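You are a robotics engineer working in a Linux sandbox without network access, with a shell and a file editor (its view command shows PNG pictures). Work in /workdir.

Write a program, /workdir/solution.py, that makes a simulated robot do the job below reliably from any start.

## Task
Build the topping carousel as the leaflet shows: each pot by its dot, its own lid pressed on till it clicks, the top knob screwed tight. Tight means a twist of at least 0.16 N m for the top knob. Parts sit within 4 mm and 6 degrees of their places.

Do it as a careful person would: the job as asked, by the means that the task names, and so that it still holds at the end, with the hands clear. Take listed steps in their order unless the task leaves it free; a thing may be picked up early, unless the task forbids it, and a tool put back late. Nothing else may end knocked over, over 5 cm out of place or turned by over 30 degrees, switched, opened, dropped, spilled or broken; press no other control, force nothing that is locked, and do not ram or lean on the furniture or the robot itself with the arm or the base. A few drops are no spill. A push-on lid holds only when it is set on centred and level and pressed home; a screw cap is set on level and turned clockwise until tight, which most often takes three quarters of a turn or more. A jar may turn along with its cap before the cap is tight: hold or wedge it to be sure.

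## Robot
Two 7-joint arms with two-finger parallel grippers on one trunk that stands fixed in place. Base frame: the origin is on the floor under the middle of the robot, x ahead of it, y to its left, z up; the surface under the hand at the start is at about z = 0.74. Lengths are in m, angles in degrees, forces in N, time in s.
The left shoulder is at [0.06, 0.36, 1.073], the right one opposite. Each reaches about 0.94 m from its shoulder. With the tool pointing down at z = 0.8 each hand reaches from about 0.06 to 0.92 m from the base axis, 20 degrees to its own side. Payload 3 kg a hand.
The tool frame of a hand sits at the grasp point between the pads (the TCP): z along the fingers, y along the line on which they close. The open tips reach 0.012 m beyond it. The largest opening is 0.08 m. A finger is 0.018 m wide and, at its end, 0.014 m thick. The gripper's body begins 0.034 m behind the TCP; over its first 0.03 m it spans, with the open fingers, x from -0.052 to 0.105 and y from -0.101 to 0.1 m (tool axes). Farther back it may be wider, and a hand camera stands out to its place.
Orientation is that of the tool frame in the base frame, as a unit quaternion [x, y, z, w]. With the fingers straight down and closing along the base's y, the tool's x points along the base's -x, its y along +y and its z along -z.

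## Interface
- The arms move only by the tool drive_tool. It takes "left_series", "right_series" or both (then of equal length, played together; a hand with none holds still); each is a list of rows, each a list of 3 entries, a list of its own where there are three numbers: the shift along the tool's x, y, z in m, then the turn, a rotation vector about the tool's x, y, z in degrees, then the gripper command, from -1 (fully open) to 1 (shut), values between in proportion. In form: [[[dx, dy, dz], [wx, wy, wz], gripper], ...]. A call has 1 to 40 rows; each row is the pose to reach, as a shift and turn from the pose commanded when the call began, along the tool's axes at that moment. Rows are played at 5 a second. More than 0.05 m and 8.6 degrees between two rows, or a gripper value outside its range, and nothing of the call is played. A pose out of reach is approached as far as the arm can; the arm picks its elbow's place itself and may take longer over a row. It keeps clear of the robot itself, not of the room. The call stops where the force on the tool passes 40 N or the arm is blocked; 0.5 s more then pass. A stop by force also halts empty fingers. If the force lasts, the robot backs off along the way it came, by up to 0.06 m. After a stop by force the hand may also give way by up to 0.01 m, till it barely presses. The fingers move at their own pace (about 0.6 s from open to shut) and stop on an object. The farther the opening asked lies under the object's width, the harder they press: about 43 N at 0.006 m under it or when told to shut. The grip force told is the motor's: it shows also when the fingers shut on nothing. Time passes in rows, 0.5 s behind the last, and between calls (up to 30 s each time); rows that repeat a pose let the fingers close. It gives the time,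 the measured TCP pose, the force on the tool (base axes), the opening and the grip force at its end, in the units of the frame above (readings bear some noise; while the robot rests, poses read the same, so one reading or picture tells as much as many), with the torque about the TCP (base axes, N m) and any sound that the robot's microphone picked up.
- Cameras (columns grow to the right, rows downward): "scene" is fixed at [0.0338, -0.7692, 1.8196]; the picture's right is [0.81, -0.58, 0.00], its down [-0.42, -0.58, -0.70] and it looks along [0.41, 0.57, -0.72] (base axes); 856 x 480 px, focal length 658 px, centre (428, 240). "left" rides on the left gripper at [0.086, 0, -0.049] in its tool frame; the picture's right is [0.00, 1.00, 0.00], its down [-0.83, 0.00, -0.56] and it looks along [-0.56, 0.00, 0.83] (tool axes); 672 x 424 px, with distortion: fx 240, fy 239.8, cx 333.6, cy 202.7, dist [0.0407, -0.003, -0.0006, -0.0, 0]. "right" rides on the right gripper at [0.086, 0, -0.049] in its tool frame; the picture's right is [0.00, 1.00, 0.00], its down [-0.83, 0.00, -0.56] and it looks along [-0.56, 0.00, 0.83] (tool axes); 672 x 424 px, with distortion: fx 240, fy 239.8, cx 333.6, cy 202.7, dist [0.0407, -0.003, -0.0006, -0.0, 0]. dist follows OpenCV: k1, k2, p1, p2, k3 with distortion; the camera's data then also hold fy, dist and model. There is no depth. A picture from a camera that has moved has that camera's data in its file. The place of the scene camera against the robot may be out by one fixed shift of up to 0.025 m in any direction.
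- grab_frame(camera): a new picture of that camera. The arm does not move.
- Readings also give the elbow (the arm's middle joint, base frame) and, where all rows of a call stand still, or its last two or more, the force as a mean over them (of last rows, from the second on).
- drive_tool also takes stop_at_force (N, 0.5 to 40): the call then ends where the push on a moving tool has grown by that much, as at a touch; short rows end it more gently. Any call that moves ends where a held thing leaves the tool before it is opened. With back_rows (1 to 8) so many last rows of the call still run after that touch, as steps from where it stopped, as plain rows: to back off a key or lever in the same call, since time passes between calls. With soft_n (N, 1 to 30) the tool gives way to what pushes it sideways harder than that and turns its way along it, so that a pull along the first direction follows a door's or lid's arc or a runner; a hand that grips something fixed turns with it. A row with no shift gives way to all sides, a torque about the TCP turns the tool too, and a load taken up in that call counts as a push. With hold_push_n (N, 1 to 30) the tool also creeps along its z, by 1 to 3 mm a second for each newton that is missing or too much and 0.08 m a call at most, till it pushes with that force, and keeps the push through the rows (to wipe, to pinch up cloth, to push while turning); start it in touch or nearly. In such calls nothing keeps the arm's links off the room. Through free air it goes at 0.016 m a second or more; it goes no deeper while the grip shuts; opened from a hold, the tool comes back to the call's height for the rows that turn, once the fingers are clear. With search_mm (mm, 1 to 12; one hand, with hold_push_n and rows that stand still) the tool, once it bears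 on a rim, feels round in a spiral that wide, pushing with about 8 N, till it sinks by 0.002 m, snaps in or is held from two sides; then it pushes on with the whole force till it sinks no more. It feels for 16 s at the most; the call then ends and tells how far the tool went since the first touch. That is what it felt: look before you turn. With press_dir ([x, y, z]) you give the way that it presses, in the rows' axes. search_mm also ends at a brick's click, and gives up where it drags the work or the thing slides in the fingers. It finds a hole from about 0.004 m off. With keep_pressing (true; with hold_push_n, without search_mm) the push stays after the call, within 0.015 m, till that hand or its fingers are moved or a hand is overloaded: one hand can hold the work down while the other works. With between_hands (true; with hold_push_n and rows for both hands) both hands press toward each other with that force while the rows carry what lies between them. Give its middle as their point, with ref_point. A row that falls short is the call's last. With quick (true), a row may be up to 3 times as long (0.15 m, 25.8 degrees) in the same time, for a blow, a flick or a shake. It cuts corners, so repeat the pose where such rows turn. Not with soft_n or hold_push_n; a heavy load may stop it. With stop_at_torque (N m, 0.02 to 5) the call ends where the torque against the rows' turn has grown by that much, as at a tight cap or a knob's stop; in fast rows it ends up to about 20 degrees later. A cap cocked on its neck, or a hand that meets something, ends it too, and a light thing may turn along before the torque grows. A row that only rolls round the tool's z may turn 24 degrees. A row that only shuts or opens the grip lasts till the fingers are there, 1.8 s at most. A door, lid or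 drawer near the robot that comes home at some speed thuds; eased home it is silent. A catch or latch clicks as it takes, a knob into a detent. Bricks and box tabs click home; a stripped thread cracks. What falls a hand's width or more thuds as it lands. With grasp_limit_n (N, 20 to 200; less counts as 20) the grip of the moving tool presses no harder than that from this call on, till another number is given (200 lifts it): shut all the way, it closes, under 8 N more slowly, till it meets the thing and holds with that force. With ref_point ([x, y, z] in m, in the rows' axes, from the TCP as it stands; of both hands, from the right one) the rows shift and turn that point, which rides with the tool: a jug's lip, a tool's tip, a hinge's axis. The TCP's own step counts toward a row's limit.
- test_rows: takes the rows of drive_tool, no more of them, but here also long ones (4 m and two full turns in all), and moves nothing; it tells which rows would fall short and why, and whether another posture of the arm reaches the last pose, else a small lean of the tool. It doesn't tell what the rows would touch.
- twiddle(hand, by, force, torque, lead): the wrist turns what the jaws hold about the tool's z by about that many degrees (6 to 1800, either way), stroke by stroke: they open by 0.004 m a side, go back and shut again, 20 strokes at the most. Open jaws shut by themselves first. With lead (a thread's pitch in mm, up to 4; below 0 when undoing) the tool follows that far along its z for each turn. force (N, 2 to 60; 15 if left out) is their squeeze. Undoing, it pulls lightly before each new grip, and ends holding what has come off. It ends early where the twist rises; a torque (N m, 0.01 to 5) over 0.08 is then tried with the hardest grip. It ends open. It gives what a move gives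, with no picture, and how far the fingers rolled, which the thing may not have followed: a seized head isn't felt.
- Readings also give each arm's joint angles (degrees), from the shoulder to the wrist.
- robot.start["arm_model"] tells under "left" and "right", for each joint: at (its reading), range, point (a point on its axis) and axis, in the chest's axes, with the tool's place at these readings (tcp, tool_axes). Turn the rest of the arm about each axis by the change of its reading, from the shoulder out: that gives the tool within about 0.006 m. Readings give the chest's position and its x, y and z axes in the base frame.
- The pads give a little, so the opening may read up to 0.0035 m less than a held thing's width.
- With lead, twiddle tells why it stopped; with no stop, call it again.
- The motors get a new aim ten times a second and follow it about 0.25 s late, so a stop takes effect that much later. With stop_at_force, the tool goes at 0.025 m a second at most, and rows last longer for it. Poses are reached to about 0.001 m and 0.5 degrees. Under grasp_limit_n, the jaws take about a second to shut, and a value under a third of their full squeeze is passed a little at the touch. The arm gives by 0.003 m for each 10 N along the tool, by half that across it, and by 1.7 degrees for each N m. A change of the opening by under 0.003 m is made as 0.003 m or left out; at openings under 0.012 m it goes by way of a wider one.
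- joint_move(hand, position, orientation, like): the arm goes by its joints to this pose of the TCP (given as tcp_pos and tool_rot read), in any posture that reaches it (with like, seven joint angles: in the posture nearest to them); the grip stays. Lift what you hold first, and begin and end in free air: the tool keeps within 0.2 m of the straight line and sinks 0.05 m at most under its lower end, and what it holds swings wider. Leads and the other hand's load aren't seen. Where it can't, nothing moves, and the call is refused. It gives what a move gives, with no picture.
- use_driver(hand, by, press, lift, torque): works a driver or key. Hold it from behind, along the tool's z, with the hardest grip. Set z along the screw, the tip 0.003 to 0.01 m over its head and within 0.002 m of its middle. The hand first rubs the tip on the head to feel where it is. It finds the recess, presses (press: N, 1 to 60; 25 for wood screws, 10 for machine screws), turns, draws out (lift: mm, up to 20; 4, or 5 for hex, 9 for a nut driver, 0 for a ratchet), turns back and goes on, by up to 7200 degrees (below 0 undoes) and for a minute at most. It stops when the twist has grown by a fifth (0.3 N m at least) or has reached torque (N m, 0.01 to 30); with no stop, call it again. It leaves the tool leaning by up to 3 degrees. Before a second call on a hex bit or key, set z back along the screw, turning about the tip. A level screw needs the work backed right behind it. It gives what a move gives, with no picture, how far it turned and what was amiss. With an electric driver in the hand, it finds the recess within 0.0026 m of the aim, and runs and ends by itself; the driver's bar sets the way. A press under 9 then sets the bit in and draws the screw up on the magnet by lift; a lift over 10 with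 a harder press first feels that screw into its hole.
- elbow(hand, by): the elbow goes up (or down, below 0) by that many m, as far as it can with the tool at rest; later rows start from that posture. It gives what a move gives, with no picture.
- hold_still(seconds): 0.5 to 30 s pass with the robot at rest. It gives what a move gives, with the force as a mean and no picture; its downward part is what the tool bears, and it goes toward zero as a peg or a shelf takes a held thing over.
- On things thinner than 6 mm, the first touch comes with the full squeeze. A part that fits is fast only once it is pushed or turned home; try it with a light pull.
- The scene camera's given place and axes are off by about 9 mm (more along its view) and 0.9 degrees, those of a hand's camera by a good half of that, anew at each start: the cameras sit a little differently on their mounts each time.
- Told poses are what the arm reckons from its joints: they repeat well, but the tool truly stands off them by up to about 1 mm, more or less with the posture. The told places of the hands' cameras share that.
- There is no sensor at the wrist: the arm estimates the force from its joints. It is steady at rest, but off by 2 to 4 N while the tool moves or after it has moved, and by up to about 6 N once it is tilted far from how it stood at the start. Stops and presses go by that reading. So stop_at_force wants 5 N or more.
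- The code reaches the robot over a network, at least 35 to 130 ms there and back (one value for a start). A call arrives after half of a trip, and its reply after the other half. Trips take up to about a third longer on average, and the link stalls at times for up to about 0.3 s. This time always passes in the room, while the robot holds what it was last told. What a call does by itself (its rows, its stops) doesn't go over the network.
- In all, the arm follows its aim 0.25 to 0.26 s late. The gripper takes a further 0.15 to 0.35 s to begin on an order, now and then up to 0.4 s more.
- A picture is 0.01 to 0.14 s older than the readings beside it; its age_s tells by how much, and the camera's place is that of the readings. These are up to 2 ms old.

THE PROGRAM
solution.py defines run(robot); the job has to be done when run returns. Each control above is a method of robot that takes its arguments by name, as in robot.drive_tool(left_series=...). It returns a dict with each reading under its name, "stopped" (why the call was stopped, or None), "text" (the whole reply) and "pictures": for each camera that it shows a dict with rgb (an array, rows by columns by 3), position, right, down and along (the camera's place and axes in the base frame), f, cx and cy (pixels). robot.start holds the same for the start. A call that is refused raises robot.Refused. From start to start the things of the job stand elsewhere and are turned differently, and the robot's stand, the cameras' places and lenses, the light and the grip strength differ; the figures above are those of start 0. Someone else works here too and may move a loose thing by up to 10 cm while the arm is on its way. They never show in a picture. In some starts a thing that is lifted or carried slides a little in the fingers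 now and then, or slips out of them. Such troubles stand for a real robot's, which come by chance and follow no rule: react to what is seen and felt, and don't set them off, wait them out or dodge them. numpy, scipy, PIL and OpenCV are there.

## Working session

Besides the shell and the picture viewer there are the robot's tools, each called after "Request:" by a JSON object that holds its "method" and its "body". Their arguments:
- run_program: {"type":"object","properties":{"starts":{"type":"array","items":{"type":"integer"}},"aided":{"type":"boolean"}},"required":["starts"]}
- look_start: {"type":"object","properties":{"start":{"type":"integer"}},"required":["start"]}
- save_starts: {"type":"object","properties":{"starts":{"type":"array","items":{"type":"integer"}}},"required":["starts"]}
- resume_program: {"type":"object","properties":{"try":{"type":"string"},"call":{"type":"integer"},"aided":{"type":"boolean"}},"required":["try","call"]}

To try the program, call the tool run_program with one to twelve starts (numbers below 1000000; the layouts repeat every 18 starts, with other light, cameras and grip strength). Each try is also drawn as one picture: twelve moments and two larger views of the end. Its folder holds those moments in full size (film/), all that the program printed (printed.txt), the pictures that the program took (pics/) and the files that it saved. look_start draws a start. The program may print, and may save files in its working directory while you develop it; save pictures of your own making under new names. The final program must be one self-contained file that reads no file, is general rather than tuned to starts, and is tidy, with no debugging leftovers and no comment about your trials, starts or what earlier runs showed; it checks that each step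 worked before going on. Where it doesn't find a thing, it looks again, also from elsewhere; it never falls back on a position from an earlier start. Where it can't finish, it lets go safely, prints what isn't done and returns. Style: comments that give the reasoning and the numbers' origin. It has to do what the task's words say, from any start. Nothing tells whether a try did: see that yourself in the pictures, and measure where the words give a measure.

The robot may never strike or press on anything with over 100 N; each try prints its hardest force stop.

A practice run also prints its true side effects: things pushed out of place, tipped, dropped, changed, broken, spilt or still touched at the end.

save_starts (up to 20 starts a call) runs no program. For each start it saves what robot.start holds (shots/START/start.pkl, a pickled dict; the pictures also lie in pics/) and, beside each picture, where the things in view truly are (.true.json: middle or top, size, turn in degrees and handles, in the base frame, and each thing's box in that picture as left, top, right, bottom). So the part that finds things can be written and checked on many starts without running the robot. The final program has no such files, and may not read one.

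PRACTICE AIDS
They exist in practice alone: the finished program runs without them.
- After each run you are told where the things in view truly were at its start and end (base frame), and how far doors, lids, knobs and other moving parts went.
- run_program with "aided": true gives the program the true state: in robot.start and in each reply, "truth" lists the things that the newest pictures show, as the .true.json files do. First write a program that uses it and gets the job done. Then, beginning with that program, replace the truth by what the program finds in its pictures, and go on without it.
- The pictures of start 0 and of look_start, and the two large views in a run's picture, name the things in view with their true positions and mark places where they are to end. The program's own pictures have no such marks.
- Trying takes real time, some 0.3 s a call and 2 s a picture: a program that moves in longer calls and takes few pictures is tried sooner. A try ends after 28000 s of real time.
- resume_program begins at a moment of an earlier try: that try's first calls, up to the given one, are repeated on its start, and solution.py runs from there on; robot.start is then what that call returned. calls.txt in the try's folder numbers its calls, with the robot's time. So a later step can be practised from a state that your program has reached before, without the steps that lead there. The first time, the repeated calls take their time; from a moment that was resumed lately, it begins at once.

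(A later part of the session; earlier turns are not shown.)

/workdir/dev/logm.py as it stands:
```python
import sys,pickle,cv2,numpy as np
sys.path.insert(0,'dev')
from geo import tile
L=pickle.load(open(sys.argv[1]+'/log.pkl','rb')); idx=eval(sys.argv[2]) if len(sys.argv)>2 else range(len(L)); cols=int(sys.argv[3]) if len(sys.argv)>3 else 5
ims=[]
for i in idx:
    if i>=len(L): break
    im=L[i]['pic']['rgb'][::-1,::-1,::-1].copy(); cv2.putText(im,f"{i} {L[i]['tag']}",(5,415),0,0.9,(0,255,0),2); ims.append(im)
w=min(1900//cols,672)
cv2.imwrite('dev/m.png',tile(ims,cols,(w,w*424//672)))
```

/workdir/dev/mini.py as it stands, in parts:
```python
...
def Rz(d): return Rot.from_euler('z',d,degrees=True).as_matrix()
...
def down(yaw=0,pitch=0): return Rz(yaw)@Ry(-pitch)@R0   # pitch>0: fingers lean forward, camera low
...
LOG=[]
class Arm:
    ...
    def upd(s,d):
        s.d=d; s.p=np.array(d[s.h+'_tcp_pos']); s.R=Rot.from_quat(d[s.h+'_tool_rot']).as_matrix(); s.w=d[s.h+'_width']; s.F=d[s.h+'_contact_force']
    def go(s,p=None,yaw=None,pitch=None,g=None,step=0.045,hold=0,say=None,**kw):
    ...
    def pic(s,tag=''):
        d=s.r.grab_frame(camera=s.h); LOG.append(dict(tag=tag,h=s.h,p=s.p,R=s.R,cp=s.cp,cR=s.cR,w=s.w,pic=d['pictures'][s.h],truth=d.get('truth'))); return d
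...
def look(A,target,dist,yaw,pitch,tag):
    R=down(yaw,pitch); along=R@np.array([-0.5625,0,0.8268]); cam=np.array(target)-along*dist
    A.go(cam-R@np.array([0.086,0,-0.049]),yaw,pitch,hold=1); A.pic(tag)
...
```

Request:
{"method": "resume_program", "body": {"try": "009_start0", "call": 178}}

```text
start 0: the program ran to its end; ended at 469 s after 43 calls; force stops 1, the hardest at 40 N; side effects: none; picture: runs/010_start0/film.png
truly, at the start (base frame, m): marble foot middle [0.622, 0.129, 0.829], turned 70.0 degrees; bearing ring middle [0.766, 0.548, 0.75], turned -90.0 degrees; turntable middle [0.606, 0.408, 0.764], turned -90.0 degrees; salsa pot middle [0.603, -0.144, 0.765], turned -90.0 degrees; sour cream pot middle [0.747, -0.064, 0.765], turned 23.0 degrees; guacamole pot middle [0.521, -0.062, 0.765], turned -90.0 degrees; cheese dip pot middle [0.685, -0.144, 0.765], turned -90.0 degrees; pickled onion pot middle [0.602, -0.049, 0.765], turned 31.0 degrees; sweet corn pot middle [0.521, -0.144, 0.765], turned -90.0 degrees; spacer column middle [0.406, 0.632, 0.77], turned -39.0 degrees; bottle tier middle [0.773, 0.39, 0.759], turned -90.0 degrees; red sauce bottle middle [0.833, 0.039, 0.785], turned -138.0 degrees; green sauce bottle middle [0.934, -0.163, 0.785], turned -77.0 degrees; red lid middle [0.589, -0.446, 0.747], turned -128.0 degrees; white lid middle [0.603, -0.226, 0.751], turned -90.0 degrees; green lid middle [0.738, -0.401, 0.747], turned -67.0 degrees
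truly, at the end (base frame, m): turntable middle [0.623, 0.129, 0.796], turned -88.0 degrees; salsa pot middle [0.604, -0.145, 0.765], turned -90.0 degrees; sour cream pot middle [0.748, -0.065, 0.765], turned 23.0 degrees; guacamole pot middle [0.547, 0.172, 0.802], turned -65.0 degrees; cheese dip pot middle [0.686, -0.145, 0.765], turned -90.0 degrees; pickled onion pot middle [0.603, -0.05, 0.765], turned 31.0 degrees; sweet corn pot middle [0.549, 0.083, 0.802], turned -21.0 degrees; spacer column middle [0.622, 0.129, 0.846], turned -70.0 degrees; bottle tier middle [0.623, 0.129, 0.891], turned -86.0 degrees; red sauce bottle middle [0.619, 0.185, 0.923], turned -118.0 degrees; green sauce bottle middle [0.934, -0.163, 0.785], turned -77.0 degrees; red lid middle [0.589, -0.446, 0.747], turned -128.0 degrees; green lid middle [0.738, -0.401, 0.747], turned -67.0 degrees; orange lid middle [0.549, 0.083, 0.82], turned -16.0 degrees; purple lid middle [0.686, -0.227, 0.751], turned -90.0 degrees; yellow lid middle [0.604, -0.31, 0.751], turned -90.0 degrees
.6216 0.1296 0.9247] F [-3.0, -0.9, -0.6] T [-0.1, -0.41, 0.09] w 0.0701 gf 0.1 
grip left t 445.2 cmd [0.832  0.0385 0.89  ] -> [0.8319 0.0386 0.89  ] F [-2.3, -1.7, -0.4] T [-0.21, -0.18, 0.33] w 0.0501 gf 0.1 
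grip left t 448.3 cmd [0.832  0.0385 0.822 ] -> [0.8324 0.0383 0.822 ] F [-1.1, -3.1, 1.1] T [-0.02, -0.09, 0.28] w 0.0204 gf 42.6 
bottle down left t 458.1 cmd [0.6183 0.183  0.952 ] -> [0.6186 0.1826 0.9613] F [-2.9, -3.0, 2.2] T [-0.01, -0.14, 0.31] w 0.0204 gf 43.0 stopped in row 20 (left hand): touch
grip left t 459.7 cmd [0.6183 0.183  0.9613] -> [0.6186 0.1825 0.9613] F [-3.0, -3.0, 1.7] T [0.02, -0.15, 0.32] w 0.0504 gf 0.0 
30 right hand would fall short: row 1 (row 1: the arm is stretched; short by 0.007 m and 1.0 degrees; no clear posture reaches the last pose from here)
35 every row is in reach
40 every row is in reach
45 every row is in reach
50 every row is in reach
60 every row is in reach
0.8 every row is in reach
0.81 every row is in reach
0.8200000000000001 every row is in reach
0.8300000000000001 every row is in reach
0.8400000000000001 every row is in reach
0.8500000000000001 every row is in reach
0.8600000000000001 every row is in reach
0.8700000000000001 right hand would fall short: row 1 (row 1: the arm is stretched; short by 0.013 m and 0.0 degrees; no clear posture reaches the last pose from here; it does with the tool turned by [5.0, -30.0, 0.0] degrees about the base axes)
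0.8800000000000001 right hand would fall short: row 1 (row 1: the arm is stretched; short by 0.025 m and 0.0 degrees; no clear posture reaches the last pose from here; it does with the tool turned by [5.0, -30.0, 0.0] degrees about the base axes)
0.8900000000000001 right hand would fall short: row 1 (row 1: the arm is stretched; short by 0.037 m and 0.0 degrees; no clear posture reaches the last pose from here)
0.9000000000000001 right hand would fall short: row 1 (row 1: the arm is stretched; short by 0.048 m and 0.0 degrees; no clear posture reaches the last pose from here)
0.9100000000000001 right hand would fall short: row 1 (row 1: the arm is stretched; short by 0.06 m and 0.0 degrees; no clear posture reaches the last pose from here)
 right t 469.2 cmd [ 0.95 -0.36  0.9 ] -> [ 0.8662 -0.3591  0.9004] F [0.2, 0.8, -1.0] T [0.11, -0.03, 0.1] w 0.08 gf 0.2 right hand out of reach, approached as far as the arm can: row 5 (row 5: the arm is stretched; short by 0.042 m and 0.0 degrees)
[0.2, 69.5, -0.5, 32.6, 0.6, 77.8, -0.3] [ 0.8662 -0.3591  0.9004]
```

```bash
cd /workdir; head -c 2600 runs/010_start0/printed.txt; tail -50 runs/010_start0/calls.txt | head -14;  python3 dev/logm.py runs/010_start0 "range(9)" 3
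```

```text
time_s: 433.4
left_tcp_pos: [0.6217, 0.1293, 0.9246]
left_tool_rot: [0.966, 0.258, -0.001, -0.01]
left_contact_force: [-2.7, -0.7, -0.1]
left_mean force: [-2.72, -0.57, -0.1]
left_torque: [-0.08, -0.35, 0.1]
left_width: 0.0481
left_grasp_force: 0.1
left_joint angles: [-3.0, 23.0, 27.1, 113.0, -15.0, 48.1, -117.6]
left_elbow: [0.2531, 0.333, 1.335]
right_tcp_pos: [0.2499, -0.7498, 1.0996]
right_tool_rot: [0.502, 0.865, 0.0, -0.001]
right_contact_force: [-0.4, 0.8, -0.3]
right_mean force: [-0.39, 0.81, -0.31]
right_torque: [0.07, -0.01, -0.08]
right_width: 0.08
right_grasp_force: 0.1
right_joint angles: [-32.9, -24.0, -28.2, 136.2, -12.2, 65.8, 6.2]
right_elbow: [-0.013, -0.359, 1.391]
chest position: [-0.0002, 0.0001, 1.0729]
chest axes: [[1.0, 0.0, 0.0], [0.0, 1.0, 0.0], [0.0, 0.0, 1.0]]
stops so far: 1, the hardest at 40 N
fingers rolled: 192.0
strokes: 3
stopped: the twist at the wrist rose to the torque asked for {'stopped': 'the twist at the wrist rose to the torque asked for', 'time_s': 433.4, 'stops so far': '1, the hardest at 40 N', 'fingers rolled': 192.0, 'strokes': 3, 'pictures': {}}
-150.09470568724262
grip left t 434.7 cmd [0.6217 0.1293 0.9246] -> [0.6216 0.1296 0.9247] F [-3.0, -0.9, -0.6] T [-0.1, -0.41, 0.09] w 0.0701 gf 0.1 
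grip left t 445.2 cmd [0.832  0.0385 0.89  ] -> [0.8319 0.0386 0.89  ] F [-2.3, -1.7, -0.4] T [-0.21, -0.18, 0.33] w 0.0501 gf 0.1 
grip left t 448.3 cmd [0.832  0.0385 0.822 ] -> [0.8324 0.0383 0.822 ] F [-1.1, -3.1, 1.1] T [-0.02, -0.09, 0.28] w 0.0204 gf 42.6 
bottle down left t 458.1 cmd [0.6183 0.183  0.952 ] -> [0.6186 0.1826 0.9613] F [-2.9, -3.0, 2.2] T [-0.01, -0.14, 0.31] w 0.0204 gf 43.0 stopped in row 20 (left hand): touch
grip left t 459.7 cmd [0.6183 0.183  0.9613] -> [0.6186 0.1825 0.9613] F [-3.0, -3.0, 1.7] T [0.02, -0.15, 0.32] w 0.0504 gf 0.0 
30 right hand would fall short: row 1 (row 1: the arm is stretched; short by 0.007 m and 1.0 degrees; no clear posture reaches the last pose from here)
35 every row is in reach
40 every row is in reach
45 every row is in reach
50 every row is in reach
60 every row is in reach
0.8 every row is in reach
0.81 every row is in reach
0.8200000000000001 every row is in reach
0.8300000000000001 every row is in reach
0.8400000000000001 every row is in reach
0.8500000000000001 every row is in reach
0.8600000000000001 every row is in reach
0.8700000000000001 right hand would fall short: row 1 (row 1: the arm is stretched; short by 0.013 m and 0.0 degrees; no clear posture reaches the last pose from here; it does with the tool turned by [5.0, -30.0, 0.0] degrees about th172 255.1 s drive_tool
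173 255.2 s grab_frame
174 298.5 s twiddle
175 298.6 s grab_frame
176 351.9 s twiddle
177 351.9 s grab_frame
178 405.7 s twiddle
179 433.4 s twiddle
180 433.5 s grab_frame
181 434.7 s drive_tool
182 435.9 s drive_tool
183 435.9 s grab_frame
184 440.1 s drive_tool
185 441.9 s drive_tool
```

View /workdir/runs/010_start0/film.png

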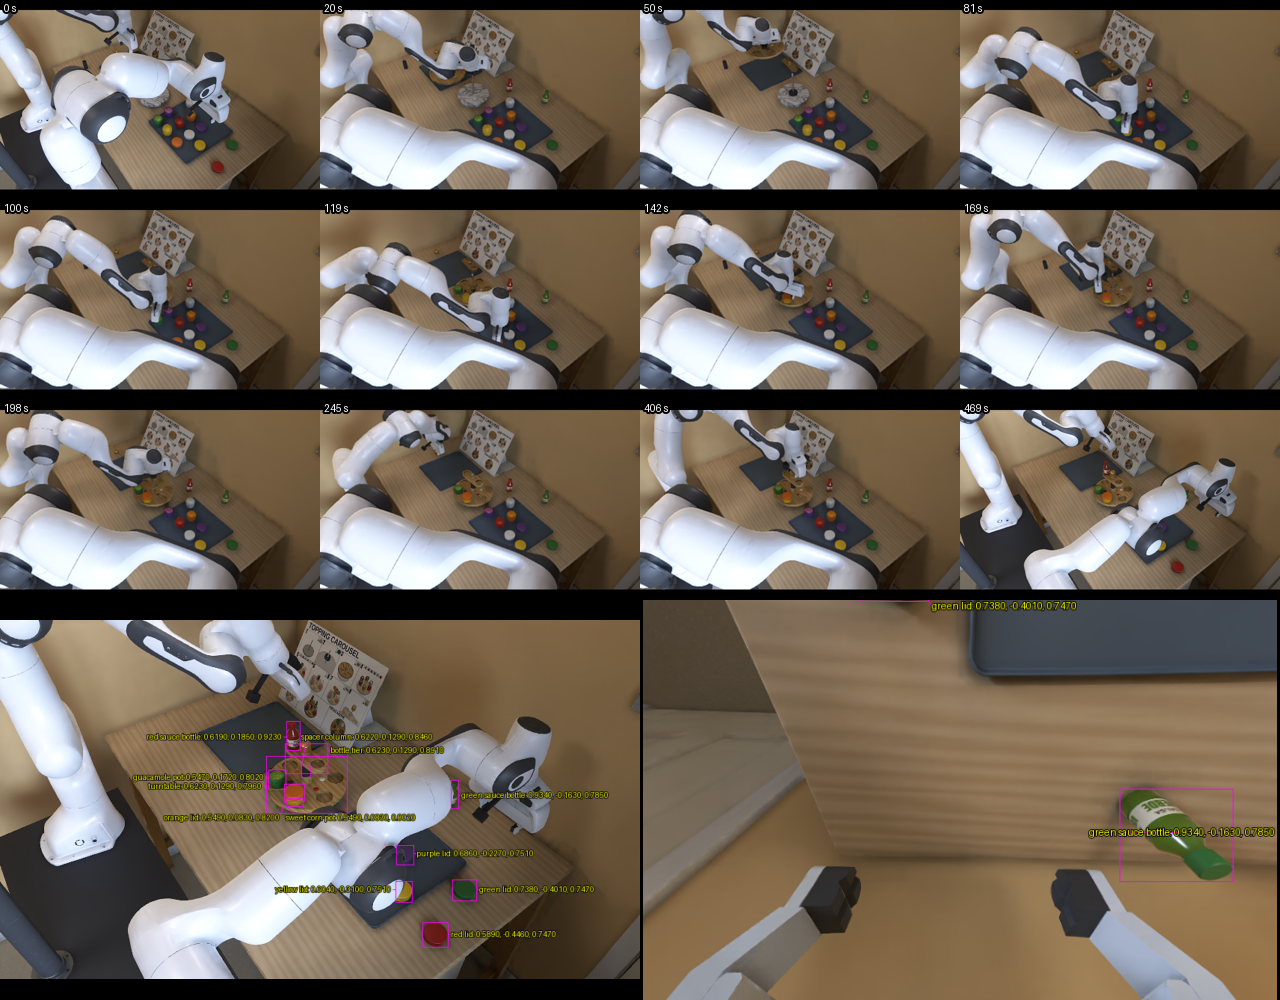

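```bash
cd /workdir; ls runs/009_start0/pics | head -8; cat runs/009_start0/pics/$(ls runs/009_start0/pics | grep json | sed -n 5p); du -sh runs/009_start0/pics runs; df -h /workdir | tail -1; ls dev/src; rm runs/00[3468]_start0/log.pkl 2>/dev/null
cat dev/mini.py > solution.py; cat >> solution.py <<'E'
def cam(A,pos,yaw,pitch,tag):
    R=down(yaw,pitch); A.go(np.array(pos)-R@np.array([0.086,0,-0.049]),yaw,pitch,hold=1); A.pic(tag); print(tag,A.d[A.h+'_joint angles'],A.d[A.h+'_elbow'])
def main(robot):
    import time; print('wall',time.time())
    L=Arm(robot,'left'); R=Arm(robot,'right')
    R.go([0.45,-0.45,1.15],0)
    cam(L,[0.55,0.45,1.25],0,-30,'survey'); cam(L,[0.55,0.25,1.2],-20,-20,'survey');  cam(L,[0.5,0.42,1.15],25,-15,'survey')
    T={}
    for l in LOG:
        for t in l['truth']['things'] if isinstance(l['truth'],dict) else l['truth']: T[t['name']]=t['centre']
    c=np.array(T['turntable']); c[2]=0.758
    for dy,d,y,p in ((0.06,0.28,0,0),(-0.06,0.25,-60,-34),(0.05,0.3,-120,-25),(0,0.22,-60,10),(-0.05,0.28,40,-15)):
        look(L,c+Rz(y)@[0,dy,0],d,y,p,'calib'); print(L.d['left_joint angles'],L.d['left_elbow'])
    d=robot.elbow(hand='left',by=0.3); L.upd(d); print('elbow',L.d['left_joint angles'],L.d['left_elbow'],L.p,L.cp,d['stopped'],d['time_s'],d['text'][-200:])
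    L.go([0.45,0.42,1.15],0,0)
    cam(R,[0.55,-0.3,1.25],0,-30,'survey'); cam(R,[0.55,-0.05,1.2],20,-20,'survey');  cam(R,[0.5,-0.25,1.15],-25,-15,'survey')
    for l in LOG:
        for t in l['truth']['things'] if isinstance(l['truth'],dict) else l['truth']: T[t['name']]=t['centre']
    c=np.median([v for k,v in T.items() if 'pot' in k or 'lid' in k],0); c[2]=0.758
    for dy,d,y,p in ((-0.06,0.3,0,0),(0.06,0.3,60,-34),(-0.05,0.32,120,-25),(0,0.3,60,0),(0.05,0.3,-40,-15)):
        look(R,c+Rz(y)@[0,dy,0],d,y,p,'calib'); print(R.d['right_joint angles'],R.d['right_elbow'])
    print('wall',time.time())
E
```

```text
000_left.json
000_left.png
000_right.json
000_right.png
000_scene.json
000_scene.png
005_left.json
005_left.png
{"position": [0.7868, 0.5732, 0.8546], "right": [0.767, -0.6416, 0.0031], "down": [-0.6381, -0.7634, -0.0999], "along": [0.0665, 0.0747, -0.995], "f": 240.0, "cx": 333.6, "cy": 202.7, "fy": 239.8, "dist": [0.0407, -0.003, -0.0006, -0.0, 0], "model": "radial", "age_s": 0.051}29M	runs/009_start0/pics
238M	runs
/dev/vda        252G  1.8G   80G   3% /
```

Request:
{"method": "run_program", "body": {"starts": [0,1,2,3,4,5], "aided": true}}

```text
start 0: the program ran to its end; ended at 45 s after 35 calls; force stops 0; side effects: none; picture: runs/011_start0/film.png
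truly, at the start (base frame, m): marble foot middle [0.622, 0.129, 0.829], turned 70.0 degrees; bearing ring middle [0.766, 0.548, 0.75], turned -90.0 degrees; turntable middle [0.606, 0.408, 0.764], turned -90.0 degrees; salsa pot middle [0.603, -0.144, 0.765], turned -90.0 degrees; sour cream pot middle [0.747, -0.064, 0.765], turned 23.0 degrees; guacamole pot middle [0.521, -0.062, 0.765], turned -90.0 degrees; cheese dip pot middle [0.685, -0.144, 0.765], turned -90.0 degrees; pickled onion pot middle [0.602, -0.049, 0.765], turned 31.0 degrees; sweet corn pot middle [0.521, -0.144, 0.765], turned -90.0 degrees; spacer column middle [0.406, 0.632, 0.77], turned -39.0 degrees; bottle tier middle [0.773, 0.39, 0.759], turned -90.0 degrees; red sauce bottle middle [0.833, 0.039, 0.785], turned -138.0 degrees; green sauce bottle middle [0.934, -0.163, 0.785], turned -77.0 degrees; red lid middle [0.589, -0.446, 0.747], turned -128.0 degrees; white lid middle [0.603, -0.226, 0.751], turned -90.0 degrees; green lid middle [0.738, -0.401, 0.747], turned -67.0 degrees
truly, at the end (base frame, m): marble foot middle [0.622, 0.129, 0.829], turned 70.0 degrees; bearing ring middle [0.766, 0.548, 0.75], turned -90.0 degrees; turntable middle [0.606, 0.408, 0.764], turned -90.0 degrees; salsa pot middle [0.603, -0.144, 0.765], turned -90.0 degrees; sour cream pot middle [0.747, -0.064, 0.765], turned 23.0 degrees; guacamole pot middle [0.521, -0.062, 0.765], turned -90.0 degrees; cheese dip pot middle [0.685, -0.144, 0.765], turned -90.0 degrees; pickled onion pot middle [0.602, -0.049, 0.765], turned 31.0 degrees; sweet corn pot middle [0.521, -0.144, 0.765], turned -90.0 degrees; spacer column middle [0.406, 0.632, 0.77], turned -39.0 degrees; bottle tier middle [0.773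, 0.39, 0.759], turned -90.0 degrees; red sauce bottle middle [0.833, 0.039, 0.785], turned -138.0 degrees; green sauce bottle middle [0.934, -0.163, 0.785], turned -77.0 degrees; red lid middle [0.589, -0.446, 0.747], turned -128.0 degrees; white lid middle [0.603, -0.226, 0.751], turned -90.0 degrees; green lid middle [0.738, -0.401, 0.747], turned -67.0 degrees
wall 1798242311.1542938
survey [-2.9, 19.4, -6.1, 76.6, -2.6, 113.6, -9.8] [0.242, 0.3779, 1.3441]
survey [10.4, 14.9, 4.5, 88.4, -3.0, 96.7, -5.0] [0.2171, 0.3251, 1.357]
survey [-3.2, 2.1, -8.5, 112.2, 3.9, 80.2, 12.4] [0.153, 0.377, 1.3861]
[-3.9, 0.9, -8.9, 138.9, 0.4, 40.0, -13.0] [0.1451, 0.379, 1.388]
[9.8, 18.7, 0.8, 116.5, -27.1, 70.6, -34.4] [0.2369, 0.3281, 1.346]
[0.4, 9.5, 1.8, 124.9, -36.5, 39.5, -90.3] [0.1929, 0.356, 1.371]
[-14.9, 12.8, 2.7, 134.2, 17.3, 31.0, -86.6] [0.206, 0.395, 1.363]
[4.6, 16.7, -7.2, 112.8, 12.5, 63.4, 30.7] [0.2299, 0.3571, 1.352]
elbow [4.6, 16.7, -7.2, 112.8, 12.5, 63.3, 30.6] [0.2299, 0.3571, 1.352] [0.6217 0.3554 0.9526] [0.62141802 0.35566689 0.95279089] None 23.0 t angles: [-4.8, -28.9, -6.9, 135.5, -3.5, 73.2, -9.9]
right_elbow: [-0.0208, -0.3628, 1.3891]
chest position: [-0.0002, 0.0001, 1.0729]
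chest axes: [[1.0, 0.0, 0.0], [0.0, 1.0, 0.0], [0.0, 0.0, 1.0]]
survey [3.1, 18.9, 2.5, 77.2, 2.2, 114.0, 6.1] [0.24, -0.3459, 1.345]
survey [21.9, 33.2, 12.5, 61.3, -2.2, 105.7, 13.5] [0.277, -0.254, 1.2932]
survey [5.5, 0.8, 0.7, 114.2, 7.8, 78.1, 28.7] [0.1462, -0.3511, 1.3877]
[11.7, -1.0, 7.1, 138.2, 0.2, 42.9, 18.4] [0.1331, -0.3349, 1.39]
[23.2, 32.2, 13.5, 87.1, -19.6, 93.7, -18.9] [0.269, -0.2488, 1.2979]
[12.8, 19.9, 17.7, 105.7, -36.3, 60.3, -70.9] [0.2309, -0.295, 1.3431]
[2.1, 4.6, 13.9, 131.2, -1.4, 44.3, -43.0] [0.1641, -0.3361, 1.382]
[13.9, 21.6, 9.9, 103.7, 10.9, 62.5, 57.6] [0.2431, -0.2999, 1.3369]
wall 1798242337.255401

start 1: the program ran to its end; ended at 47 s after 35 calls; force stops 0; side effects: none; picture: runs/011_start1/film.png
truly, at the start (base frame, m): marble foot middle [0.68, 0.301, 0.829], turned -93.0 degrees; bearing ring middle [0.658, 0.799, 0.746], turned 100.0 degrees; turntable middle [0.656, 0.558, 0.764], turned -90.0 degrees; salsa pot middle [0.653, 0.006, 0.765], turned -90.0 degrees; sour cream pot middle [0.735, 0.088, 0.765], turned -90.0 degrees; guacamole pot middle [0.571, 0.088, 0.765], turned -90.0 degrees; cheese dip pot middle [0.735, 0.006, 0.765], turned -90.0 degrees; pickled onion pot middle [0.642, 0.089, 0.765], turned -168.0 degrees; sweet corn pot middle [0.571, 0.006, 0.765], turned -90.0 degrees; spacer column middle [0.842, 0.796, 0.77], turned 137.0 degrees; bottle tier middle [0.823, 0.54, 0.759], turned -90.0 degrees; red sauce bottle middle [0.805, 0.065, 0.789], turned 134.0 degrees; green sauce bottle middle [0.618, -0.256, 0.785], turned 40.0 degrees; red lid middle [0.571, -0.158, 0.751], turned -90.0 degrees; white lid middle [0.653, -0.076, 0.751], turned -90.0 degrees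; green lid middle [0.794, -0.251, 0.747], turned 154.0 degrees
truly, at the end (base frame, m): marble foot middle [0.68, 0.301, 0.829], turned -93.0 degrees; bearing ring middle [0.658, 0.799, 0.746], turned 100.0 degrees; turntable middle [0.656, 0.558, 0.764], turned -90.0 degrees; salsa pot middle [0.653, 0.006, 0.765], turned -90.0 degrees; sour cream pot middle [0.735, 0.088, 0.765], turned -90.0 degrees; guacamole pot middle [0.571, 0.088, 0.765], turned -90.0 degrees; cheese dip pot middle [0.735, 0.006, 0.765], turned -90.0 degrees; pickled onion pot middle [0.642, 0.089, 0.765], turned -168.0 degrees; sweet corn pot middle [0.571, 0.006, 0.765], turned -90.0 degrees; spacer column middle [0.842, 0.796, 0.77], turned 137.0 degrees; bottle tier middle [0.823, 0.54, 0.759], turned -90.0 degrees; red sauce bottle middle [0.805, 0.065, 0.789], turned 134.0 degrees; green sauce bottle middle [0.618, -0.256, 0.785], turned 40.0 degrees; red lid middle [0.571, -0.158, 0.751], turned -90.0 degrees; white lid middle [0.653, -0.076, 0.751], turned -90.0 degrees; green lid middle [0.794, -0.251, 0.747], turned 154.0 degrees
wall 1798242324.271735
survey [-3.4, 19.5, -5.5, 76.4, -2.8, 113.9, -9.4] [0.242, 0.3789, 1.344]
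survey [9.9, 14.8, 5.2, 88.6, -3.1, 96.5, -4.7] [0.2162, 0.3251, 1.358]
survey [-3.7, 2.2, -7.8, 112.1, 3.9, 80.2, 12.2] [0.1529, 0.3771, 1.3859]
[-14.3, 15.8, -12.2, 118.6, 4.4, 46.2, -29.2] [0.2139, 0.4168, 1.355]
[1.5, 25.0, -6.6, 108.1, -30.5, 66.3, -47.4] [0.268, 0.3639, 1.325]
[-12.2, 18.5, -0.2, 113.7, -33.3, 34.9, -106.9] [0.2339, 0.398, 1.3467]
[-29.0, 26.1, 3.6, 112.4, 12.4, 41.6, -94.8] [0.249, 0.4593, 1.321]
[-4.3, 29.1, -12.9, 94.0, 13.0, 71.8, 18.0] [0.2822, 0.3951, 1.3101]
elbow [-4.3, 29.1, -12.9, 94.0, 12.9, 71.8, 18.0] [0.2822, 0.3951, 1.3101] [0.6712 0.5057 0.9524] [0.67141802 0.50566689 0.95279089] None 24.1 .7, 135.6, -6.5, 73.4, -7.2]
right_elbow: [-0.025, -0.381, 1.388]
chest position: [-0.0001, 0.0002, 1.0729]
chest axes: [[1.0, 0.0, 0.0], [0.0, 1.0, 0.0], [0.0, 0.0, 1.0]]
head pan, tilt: [23.2, 36.5]
survey [9.1, 18.6, -4.8, 77.5, 3.8, 113.7, 4.6] [0.2378, -0.3391, 1.3461]
survey [26.0, 32.8, 6.1, 61.4, 0.8, 105.4, 11.9] [0.2719, -0.2472, 1.2939]
survey [11.6, 0.9, -5.5, 114.1, 8.0, 78.1, 28.7] [0.147, -0.35, 1.3879]
[25.0, 15.5, 6.2, 116.0, -2.3, 48.6, 32.6] [0.2042, -0.2833, 1.3559]
 right t 37.4 cmd [0.6224 0.073  0.9693] -> [0.6135 0.0532 0.9675] F [-1.1, -1.9, -0.1] T [0.2, -0.05, -0.09] w 0.08 gf 0.1 right hand out of reach, approached as far as the arm can: row 9 (row 9: the arm is stretched; short by 0.008 m and 3.0 degrees)
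[37.5, 65.3, 4.7, 28.1, -10.5, 114.8, -12.5] [0.3111, -0.1589, 1.1299]
[37.2, 44.0, 1.1, 65.7, -26.3, 75.7, -74.2] [0.281, -0.1901, 1.243]
[27.7, 20.1, 0.4, 108.9, -0.1, 50.9, -31.9] [0.2239, -0.2729, 1.3408]
[35.9, 43.8, -6.8, 67.9, 19.9, 74.7, 64.5] [0.291, -0.2048, 1.2441]
wall 1798242349.8977478

start 2: the program ran to its end; ended at 45 s after 35 calls; force stops 0; side effects: none; picture: runs/011_start2/film.png
truly, at the start (base frame, m): marble foot middle [0.647, 0.12, 0.829], turned -76.0 degrees; bearing ring middle [0.766, 0.661, 0.746], turned 144.0 degrees; turntable middle [0.606, 0.408, 0.764], turned -90.0 degrees; salsa pot middle [0.603, -0.144, 0.765], turned -90.0 degrees; sour cream pot middle [0.685, -0.062, 0.765], turned -90.0 degrees; guacamole pot middle [0.349, -0.012, 0.761], turned 93.0 degrees; cheese dip pot middle [0.685, -0.144, 0.765], turned -90.0 degrees; pickled onion pot middle [0.603, -0.062, 0.765], turned -90.0 degrees; sweet corn pot middle [0.521, -0.144, 0.765], turned -90.0 degrees; spacer column middle [0.33, 0.249, 0.77], turned 54.0 degrees; bottle tier middle [0.773, 0.39, 0.759], turned -90.0 degrees; red sauce bottle middle [0.855, 0.055, 0.785], turned 113.0 degrees; green sauce bottle middle [0.901, -0.033, 0.785], turned -45.0 degrees; red lid middle [0.446, -0.426, 0.747], turned -71.0 degrees; white lid middle [0.603, -0.226, 0.751], turned -90.0 degrees; green lid middle [0.743, -0.314, 0.751], turned -120.0 degrees
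truly, at the end (base frame, m): marble foot middle [0.647, 0.12, 0.829], turned -76.0 degrees; bearing ring middle [0.766, 0.661, 0.746], turned 144.0 degrees; turntable middle [0.606, 0.408, 0.764], turned -90.0 degrees; salsa pot middle [0.603, -0.144, 0.765], turned -90.0 degrees; sour cream pot middle [0.685, -0.062, 0.765], turned -90.0 degrees; guacamole pot middle [0.349, -0.012, 0.761], turned 93.0 degrees; cheese dip pot middle [0.685, -0.144, 0.765], turned -90.0 degrees; pickled onion pot middle [0.603, -0.062, 0.765], turned -90.0 degrees; sweet corn pot middle [0.521, -0.144, 0.765], turned -90.0 degrees; spacer column middle [0.33, 0.249, 0.77], turned 54.0 degrees; bottle tier middle [0.773, 0.39, 0.759], turned -90.0 degrees; red sauce bottle middle [0.855, 0.055, 0.785], turned 113.0 degrees; green sauce bottle middle [0.901, -0.033, 0.785], turned -45.0 degrees; red lid middle [0.446, -0.426, 0.747], turned -71.0 degrees; white lid middle [0.603, -0.226, 0.751], turned -90.0 degrees; green lid middle [0.743, -0.314, 0.751], turned -120.0 degrees
wall 1798242310.9226487
survey [-2.5, 19.5, -6.7, 76.4, -2.5, 113.8, -9.7] [0.242, 0.3781, 1.344]
survey [10.8, 14.7, 4.1, 88.7, -2.9, 96.3, -5.0] [0.2161, 0.324, 1.3579]
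survey [-2.7, 2.1, -8.9, 112.3, 4.0, 80.1, 12.2] [0.1521, 0.377, 1.3862]
[-3.4, 0.9, -9.3, 138.9, 0.0, 40.2, -12.7] [0.1449, 0.3792, 1.3881]
[10.1, 18.7, 0.4, 116.4, -27.0, 70.7, -34.4] [0.2369, 0.3279, 1.3459]
[0.7, 9.3, 1.4, 125.2, -36.6, 38.9, -90.6] [0.1931, 0.3559, 1.3711]
[-14.7, 12.8, 2.5, 134.2, 17.7, 31.0, -87.2] [0.2071, 0.3952, 1.363]
[4.9, 16.7, -7.5, 112.8, 12.5, 63.2, 30.5] [0.2291, 0.3561, 1.352]
elbow [4.9, 16.7, -7.5, 112.8, 12.5, 63.2, 30.5] [0.2291, 0.3561, 1.352] [0.6218 0.3554 0.9525] [0.62141802 0.35566689 0.95279089] None 23.1 joint angles: [-5.9, -29.0, -6.0, 135.7, -3.1, 73.0, -10.2]
right_elbow: [-0.022, -0.36, 1.3889]
chest position: [0.0001, 0.0001, 1.073]
chest axes: [[1.0, 0.0, 0.0], [0.0, 1.0, 0.0], [0.0, 0.0, 1.0]]
survey [2.2, 18.7, 3.8, 77.4, 1.7, 113.7, 6.3] [0.2391, -0.347, 1.3459]
survey [21.2, 33.4, 13.7, 61.2, -2.7, 105.7, 14.0] [0.277, -0.255, 1.293]
survey [4.4, 0.6, 1.7, 114.4, 8.2, 77.9, 28.5] [0.145, -0.351, 1.388]
[10.6, -1.2, 8.1, 138.4, 0.6, 42.7, 18.2] [0.132, -0.3348, 1.3909]
[22.6, 32.3, 14.4, 86.9, -20.1, 93.8, -18.5] [0.271, -0.2499, 1.297]
[12.0, 20.2, 18.6, 105.4, -36.6, 60.8, -70.7] [0.2328, -0.2959, 1.343]
[1.1, 4.5, 14.9, 131.4, -1.4, 44.1, -42.8] [0.164, -0.3371, 1.382]
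[13.1, 21.5, 10.8, 104.0, 10.8, 61.8, 57.8] [0.2429, -0.302, 1.337]
wall 1798242337.289666

start 3: the program ran to its end; ended at 44 s after 35 calls; force stops 0; side effects: none; picture: runs/011_start3/film.png
truly, at the start (base frame, m): marble foot middle [0.622, 0.141, 0.829], turned -159.0 degrees; bearing ring middle [0.546, 0.661, 0.746], turned -24.0 degrees; turntable middle [0.606, 0.408, 0.764], turned -90.0 degrees; salsa pot middle [0.603, -0.144, 0.765], turned -90.0 degrees; sour cream pot middle [0.685, -0.046, 0.765], turned -27.0 degrees; guacamole pot middle [0.405, -0.107, 0.761], turned 116.0 degrees; cheese dip pot middle [0.685, -0.144, 0.765], turned -90.0 degrees; pickled onion pot middle [0.595, -0.053, 0.765], turned -107.0 degrees; sweet corn pot middle [0.521, -0.144, 0.765], turned -90.0 degrees; spacer column middle [0.397, 0.276, 0.77], turned 85.0 degrees; bottle tier middle [0.773, 0.39, 0.759], turned -90.0 degrees; red sauce bottle middle [0.779, -0.328, 0.789], turned -128.0 degrees; green sauce bottle middle [0.89, 0.042, 0.785], turned -79.0 degrees; red lid middle [0.521, -0.308, 0.751], turned -90.0 degrees; white lid middle [0.603, -0.226, 0.751], turned -90.0 degrees; green lid middle [0.685, -0.308, 0.751], turned -90.0 degrees
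truly, at the end (base frame, m): marble foot middle [0.622, 0.141, 0.829], turned -159.0 degrees; bearing ring middle [0.546, 0.661, 0.746], turned -24.0 degrees; turntable middle [0.606, 0.408, 0.764], turned -90.0 degrees; salsa pot middle [0.603, -0.144, 0.765], turned -90.0 degrees; sour cream pot middle [0.685, -0.046, 0.765], turned -27.0 degrees; guacamole pot middle [0.405, -0.107, 0.761], turned 116.0 degrees; cheese dip pot middle [0.685, -0.144, 0.765], turned -90.0 degrees; pickled onion pot middle [0.595, -0.053, 0.765], turned -107.0 degrees; sweet corn pot middle [0.521, -0.144, 0.765], turned -90.0 degrees; bottle tier middle [0.773, 0.39, 0.759], turned -90.0 degrees; red sauce bottle middle [0.779, -0.328, 0.789], turned -128.0 degrees; green sauce bottle middle [0.89, 0.042, 0.785], turned -79.0 degrees; red lid middle [0.521, -0.308, 0.751], turned -90.0 degrees; white lid middle [0.603, -0.226, 0.751], turned -90.0 degrees; green lid middle [0.685, -0.308, 0.751], turned -90.0 degrees; orange lid middle [0.521, -0.226, 0.751], turned -90.0 degrees
wall 1798242325.5502229
survey [-3.5, 19.4, -5.3, 76.4, -2.7, 113.8, -9.6] [0.2421, 0.3791, 1.3438]
survey [9.7, 14.9, 5.3, 88.4, -3.1, 96.7, -4.8] [0.217, 0.3249, 1.3569]
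survey [-3.8, 2.3, -7.7, 112.0, 3.8, 80.4, 12.3] [0.1532, 0.3771, 1.3851]
[-4.5, 1.0, -8.2, 138.7, 0.2, 40.3, -12.9] [0.146, 0.3789, 1.3882]
[9.1, 18.7, 1.4, 116.6, -27.1, 70.4, -34.4] [0.2371, 0.329, 1.346]
[-0.2, 9.5, 2.4, 125.1, -37.2, 39.1, -90.0] [0.193, 0.3571, 1.371]
[-15.5, 13.0, 3.3, 133.9, 17.0, 31.3, -86.8] [0.2071, 0.3959, 1.3622]
[4.1, 16.7, -6.6, 112.8, 12.4, 63.2, 30.6] [0.229, 0.3571, 1.352]
elbow [4.1, 16.7, -6.6, 112.8, 12.4, 63.2, 30.7] [0.229, 0.3571, 1.352] [0.622  0.355  0.9529] [0.62141802 0.35566689 0.95279089] None 22.6 oint angles: [-2.1, -29.1, -9.2, 135.6, -4.7, 73.2, -8.8]
right_elbow: [-0.023, -0.37, 1.389]
chest position: [-0.0001, -0.0001, 1.0731]
chest axes: [[1.0, 0.0, 0.0], [0.0, 1.0, 0.0], [0.0, 0.0, 1.0]]
survey [5.4, 18.5, -0.3, 77.6, 2.9, 113.7, 5.4] [0.2382, -0.344, 1.3461]
survey [23.4, 32.8, 10.1, 61.9, -1.1, 105.2, 12.9] [0.2739, -0.2519, 1.295]
survey [7.9, 0.7, -1.7, 114.3, 7.8, 78.1, 28.7] [0.1462, -0.3509, 1.388]
[13.9, -1.1, 4.8, 138.3, 0.1, 42.8, 18.5] [0.132, -0.3352, 1.39]
[24.9, 32.0, 11.4, 87.1, -19.0, 93.6, -19.3] [0.2671, -0.2459, 1.298]
[14.9, 20.1, 15.5, 105.3, -35.7, 60.6, -71.0] [0.2309, -0.292, 1.342]
[4.3, 4.5, 11.8, 131.5, -1.4, 44.1, -42.9] [0.1641, -0.335, 1.382]
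[15.4, 21.5, 8.2, 103.8, 11.7, 62.4, 57.1] [0.2419, -0.2982, 1.3371]
wall 1798242349.9038293

start 4: the program ran to its end; ended at 46 s after 35 calls; force stops 0; side effects: none; picture: runs/011_start4/film.png
truly, at the start (base frame, m): marble foot middle [0.632, -0.001, 0.829], turned -91.0 degrees; bearing ring middle [0.571, 0.583, 0.746], turned -179.0 degrees; turntable middle [0.594, 0.288, 0.764], turned -87.0 degrees; salsa pot middle [0.603, -0.244, 0.765], turned -90.0 degrees; sour cream pot middle [0.71, -0.168, 0.765], turned -86.0 degrees; guacamole pot middle [0.521, -0.162, 0.765], turned -90.0 degrees; cheese dip pot middle [0.685, -0.244, 0.765], turned -90.0 degrees; pickled onion pot middle [0.603, -0.162, 0.765], turned -90.0 degrees; sweet corn pot middle [0.438, -0.185, 0.761], turned -77.0 degrees; spacer column middle [0.707, 0.597, 0.77], turned -87.0 degrees; bottle tier middle [0.762, 0.279, 0.759], turned -87.0 degrees; red sauce bottle middle [0.926, -0.226, 0.785], turned 46.0 degrees; green sauce bottle middle [0.916, -0.147, 0.785], turned 89.0 degrees; red lid middle [0.539, -0.514, 0.747], turned -56.0 degrees; white lid middle [0.603, -0.326, 0.751], turned -90.0 degrees; green lid middle [0.658, -0.507, 0.747], turned 161.0 degrees
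truly, at the end (base frame, m): marble foot middle [0.632, -0.001, 0.829], turned -91.0 degrees; bearing ring middle [0.571, 0.583, 0.746], turned -179.0 degrees; turntable middle [0.594, 0.288, 0.764], turned -87.0 degrees; salsa pot middle [0.603, -0.244, 0.765], turned -90.0 degrees; sour cream pot middle [0.71, -0.168, 0.765], turned -86.0 degrees; guacamole pot middle [0.521, -0.162, 0.765], turned -90.0 degrees; cheese dip pot middle [0.685, -0.244, 0.765], turned -90.0 degrees; pickled onion pot middle [0.603, -0.162, 0.765], turned -90.0 degrees; sweet corn pot middle [0.438, -0.185, 0.761], turned -77.0 degrees; spacer column middle [0.707, 0.597, 0.77], turned -87.0 degrees; bottle tier middle [0.762, 0.279, 0.759], turned -87.0 degrees; red sauce bottle middle [0.926, -0.226, 0.785], turned 46.0 degrees; green sauce bottle middle [0.916, -0.147, 0.785], turned 89.0 degrees; red lid middle [0.539, -0.514, 0.747], turned -56.0 degrees; white lid middle [0.603, -0.326, 0.751], turned -90.0 degrees; green lid middle [0.658, -0.507, 0.747], turned 161.0 degrees
wall 1798242311.8201492
survey [5.3, 19.8, -16.5, 76.6, -0.2, 113.6, -11.8] [0.2431, 0.3669, 1.3432]
survey [18.7, 14.9, -5.1, 88.4, -1.1, 96.7, -6.5] [0.2148, 0.3151, 1.3568]
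survey [5.6, 2.3, -17.3, 112.1, 4.2, 80.4, 11.8] [0.1531, 0.376, 1.3861]
[11.8, -2.9, -10.3, 143.5, -0.9, 39.2, 2.2] [0.127, 0.3611, 1.3931]
[26.4, 22.1, -4.3, 110.7, -19.2, 75.7, -28.5] [0.2381, 0.279, 1.3349]
[17.8, 10.6, -2.7, 122.4, -34.5, 45.3, -80.6] [0.194, 0.321, 1.3678]
[3.5, 9.7, -1.6, 139.7, 19.6, 26.5, -75.4] [0.1939, 0.3542, 1.3709]
[18.7, 15.8, -9.6, 114.5, 16.2, 60.7, 39.8] [0.22, 0.3199, 1.355]
elbow [18.7, 15.8, -9.6, 114.6, 16.2, 60.7, 39.7] [0.22, 0.3199, 1.355] [0.6092 0.2359 0.9531] [0.60941802 0.23566689 0.95279089] None 23.3 nt angles: [-10.1, -28.7, -2.4, 135.6, -1.2, 73.1, -11.9]
right_elbow: [-0.0192, -0.3491, 1.39]
chest position: [0.0001, -0.0001, 1.073]
chest axes: [[1.0, 0.0, 0.0], [0.0, 1.0, 0.0], [0.0, 0.0, 1.0]]
survey [-1.5, 18.8, 8.4, 77.4, 0.8, 113.9, 7.4] [0.2401, -0.3521, 1.3461]
survey [18.6, 33.4, 17.7, 61.9, -4.7, 105.2, 14.6] [0.279, -0.2601, 1.293]
survey [0.6, 0.9, 5.7, 114.1, 7.8, 78.2, 28.7] [0.1471, -0.3509, 1.3879]
[1.3, -4.6, 5.7, 142.5, 0.7, 41.9, 6.4] [0.117, -0.351, 1.3951]
[14.2, 23.0, 13.6, 101.8, -22.5, 86.5, -24.1] [0.2459, -0.2931, 1.333]
[4.5, 13.1, 15.8, 115.7, -36.3, 53.0, -77.6] [0.2069, -0.3259, 1.3631]
[-5.2, 1.8, 10.3, 134.8, -0.3, 43.6, -54.7] [0.152, -0.354, 1.3861]
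[5.2, 16.6, 9.4, 110.7, 10.8, 62.4, 48.4] [0.2261, -0.331, 1.3531]
wall 1798242337.6107845

start 5: the program ran to its end; ended at 47 s after 35 calls; force stops 0; side effects: none; picture: runs/011_start5/film.png
truly, at the start (base frame, m): marble foot middle [0.613, 0.324, 0.829], turned 160.0 degrees; bearing ring middle [0.715, 0.874, 0.746], turned 90.0 degrees; turntable middle [0.606, 0.608, 0.764], turned -90.0 degrees; salsa pot middle [0.603, 0.056, 0.765], turned -90.0 degrees; sour cream pot middle [0.704, 0.128, 0.765], turned 105.0 degrees; guacamole pot middle [0.411, 0.139, 0.761], turned -154.0 degrees; cheese dip pot middle [0.685, 0.056, 0.765], turned -90.0 degrees; pickled onion pot middle [0.59, 0.153, 0.765], turned -67.0 degrees; sweet corn pot middle [0.521, 0.056, 0.765], turned -90.0 degrees; spacer column middle [0.536, 0.847, 0.77], turned -41.0 degrees; bottle tier middle [0.773, 0.59, 0.759], turned -90.0 degrees; red sauce bottle middle [0.78, 0.228, 0.785], turned 65.0 degrees; green sauce bottle middle [0.867, 0.039, 0.785], turned 170.0 degrees; red lid middle [0.554, -0.224, 0.747], turned -92.0 degrees; white lid middle [0.603, -0.026, 0.751], turned -90.0 degrees; green lid middle [0.685, -0.108, 0.751], turned -90.0 degrees
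truly, at the end (base frame, m): marble foot middle [0.613, 0.324, 0.829], turned 160.0 degrees; bearing ring middle [0.715, 0.874, 0.746], turned 90.0 degrees; turntable middle [0.606, 0.608, 0.764], turned -90.0 degrees; salsa pot middle [0.603, 0.056, 0.765], turned -90.0 degrees; sour cream pot middle [0.704, 0.128, 0.765], turned 105.0 degrees; guacamole pot middle [0.411, 0.139, 0.761], turned -154.0 degrees; cheese dip pot middle [0.685, 0.056, 0.765], turned -90.0 degrees; pickled onion pot middle [0.59, 0.153, 0.765], turned -67.0 degrees; sweet corn pot middle [0.521, 0.056, 0.765], turned -90.0 degrees; spacer column middle [0.536, 0.847, 0.77], turned -41.0 degrees; bottle tier middle [0.773, 0.59, 0.759], turned -90.0 degrees; red sauce bottle middle [0.78, 0.228, 0.785], turned 65.0 degrees; green sauce bottle middle [0.867, 0.039, 0.785], turned 170.0 degrees; red lid middle [0.554, -0.224, 0.747], turned -92.0 degrees; white lid middle [0.603, -0.026, 0.751], turned -90.0 degrees; green lid middle [0.685, -0.108, 0.751], turned -90.0 degrees
wall 1798242310.0704646
survey [-5.9, 19.1, -2.4, 77.0, -3.5, 113.5, -9.0] [0.2401, 0.3819, 1.345]
survey [7.4, 15.1, 8.0, 88.3, -3.7, 96.8, -4.2] [0.218, 0.328, 1.3572]
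survey [-6.3, 2.2, -5.2, 112.2, 3.7, 80.3, 12.3] [0.153, 0.3781, 1.3859]
[-20.0, 12.9, -13.3, 123.0, 4.5, 44.4, -36.3] [0.1931, 0.429, 1.3629]
[-3.4, 18.4, -7.4, 118.7, -34.5, 60.4, -48.6] [0.236, 0.381, 1.347]
[-16.3, 13.2, -2.6, 122.2, -33.2, 29.4, -111.9] [0.2051, 0.4059, 1.3618]
[-32.6, 23.4, 0.6, 116.6, 14.7, 41.4, -103.1] [0.2298, 0.4682, 1.3299]
[-7.4, 23.8, -14.9, 102.4, 11.3, 69.3, 12.7] [0.2559, 0.407, 1.3298]
elbow [-7.4, 23.8, -14.9, 102.4, 11.3, 69.3, 12.6] [0.2559, 0.407, 1.3298] [0.6219 0.5553 0.9527] [0.62141802 0.55566689 0.95279089] None 24.3 oint angles: [10.7, -30.8, -19.8, 135.4, -10.4, 74.1, -3.6]
right_elbow: [-0.028, -0.405, 1.384]
chest position: [0.0001, 0.0001, 1.073]
chest axes: [[1.0, 0.0, 0.0], [0.0, 1.0, 0.0], [0.0, 0.0, 1.0]]
survey [16.6, 19.1, -14.2, 77.3, 5.9, 114.0, 2.7] [0.237, -0.3279, 1.3449]
survey [31.3, 32.6, -2.3, 61.6, 4.6, 105.4, 9.7] [0.267, -0.2381, 1.295]
survey [19.7, 0.5, -13.5, 114.5, 7.9, 77.8, 28.7] [0.145, -0.3499, 1.3879]
[39.6, 12.8, -1.5, 119.8, 0.6, 47.4, 37.8] [0.177, -0.266, 1.3629]
 right t 37.9 cmd [0.5659 0.123  0.9693] -> [0.5591 0.1076 0.9678] F [0.5, -0.2, -1.2] T [0.01, 0.26, -0.1] w 0.0799 gf 0.1 right hand out of reach, approached as far as the arm can: row 9 (row 9: the arm is stretched; short by 0.003 m and 1.0 degrees)
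[43.1, 64.2, 4.8, 30.0, -8.3, 115.6, -8.2] [0.2891, -0.1362, 1.1361]
[41.0, 41.4, 4.2, 69.7, -27.8, 77.0, -67.4] [0.2601, -0.178, 1.2551]
[31.7, 16.8, 3.3, 113.8, -1.6, 49.6, -24.0] [0.2021, -0.2671, 1.3521]
[40.2, 39.0, -4.0, 76.0, 18.1, 69.5, 69.9] [0.2641, -0.195, 1.2671]
wall 1798242335.738258
```

```bash
cd /workdir; grep wall runs/01[1-6]*/printed.txt; cut -c1-250 runs/011_start0/printed.txt
```

```text
runs/011_start0/printed.txt:wall 1798242311.1542938
runs/011_start0/printed.txt:wall 1798242337.255401
runs/011_start1/printed.txt:wall 1798242324.271735
runs/011_start1/printed.txt:wall 1798242349.8977478
runs/011_start2/printed.txt:wall 1798242310.9226487
runs/011_start2/printed.txt:wall 1798242337.289666
runs/011_start3/printed.txt:wall 1798242325.5502229
runs/011_start3/printed.txt:wall 1798242349.9038293
runs/011_start4/printed.txt:wall 1798242311.8201492
runs/011_start4/printed.txt:wall 1798242337.6107845
runs/011_start5/printed.txt:wall 1798242310.0704646
runs/011_start5/printed.txt:wall 1798242335.738258
wall 1798242311.1542938
survey [-2.9, 19.4, -6.1, 76.6, -2.6, 113.6, -9.8] [0.242, 0.3779, 1.3441]
survey [10.4, 14.9, 4.5, 88.4, -3.0, 96.7, -5.0] [0.2171, 0.3251, 1.357]
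survey [-3.2, 2.1, -8.5, 112.2, 3.9, 80.2, 12.4] [0.153, 0.377, 1.3861]
[-3.9, 0.9, -8.9, 138.9, 0.4, 40.0, -13.0] [0.1451, 0.379, 1.388]
[9.8, 18.7, 0.8, 116.5, -27.1, 70.6, -34.4] [0.2369, 0.3281, 1.346]
[0.4, 9.5, 1.8, 124.9, -36.5, 39.5, -90.3] [0.1929, 0.356, 1.371]
[-14.9, 12.8, 2.7, 134.2, 17.3, 31.0, -86.6] [0.206, 0.395, 1.363]
[4.6, 16.7, -7.2, 112.8, 12.5, 63.4, 30.7] [0.2299, 0.3571, 1.352]
elbow [4.6, 16.7, -7.2, 112.8, 12.5, 63.3, 30.6] [0.2299, 0.3571, 1.352] [0.6217 0.3554 0.9526] [0.62141802 0.35566689 0.95279089] None 23.0 t angles: [-4.8, -28.9, -6.9, 135.5, -3.5, 73.2, -9.9]
right_elbow: [-0.0208, -0.3628, 1.3891]
chest position: [-0.0002, 0.0001, 1.0729]
chest axes: [[1.0, 0.0, 0.0], [0.0, 1.0, 0.0], [0.0, 0.0, 1.0]]
survey [3.1, 18.9, 2.5, 77.2, 2.2, 114.0, 6.1] [0.24, -0.3459, 1.345]
survey [21.9, 33.2, 12.5, 61.3, -2.2, 105.7, 13.5] [0.277, -0.254, 1.2932]
survey [5.5, 0.8, 0.7, 114.2, 7.8, 78.1, 28.7] [0.1462, -0.3511, 1.3877]
[11.7, -1.0, 7.1, 138.2, 0.2, 42.9, 18.4] [0.1331, -0.3349, 1.39]
[23.2, 32.2, 13.5, 87.1, -19.6, 93.7, -18.9] [0.269, -0.2488, 1.2979]
[12.8, 19.9, 17.7, 105.7, -36.3, 60.3, -70.9] [0.2309, -0.295, 1.3431]
[2.1, 4.6, 13.9, 131.2, -1.4, 44.3, -43.0] [0.1641, -0.3361, 1.382]
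[13.9, 21.6, 9.9, 103.7, 10.9, 62.5, 57.6] [0.2431, -0.2999, 1.3369]
wall 1798242337.255401
```

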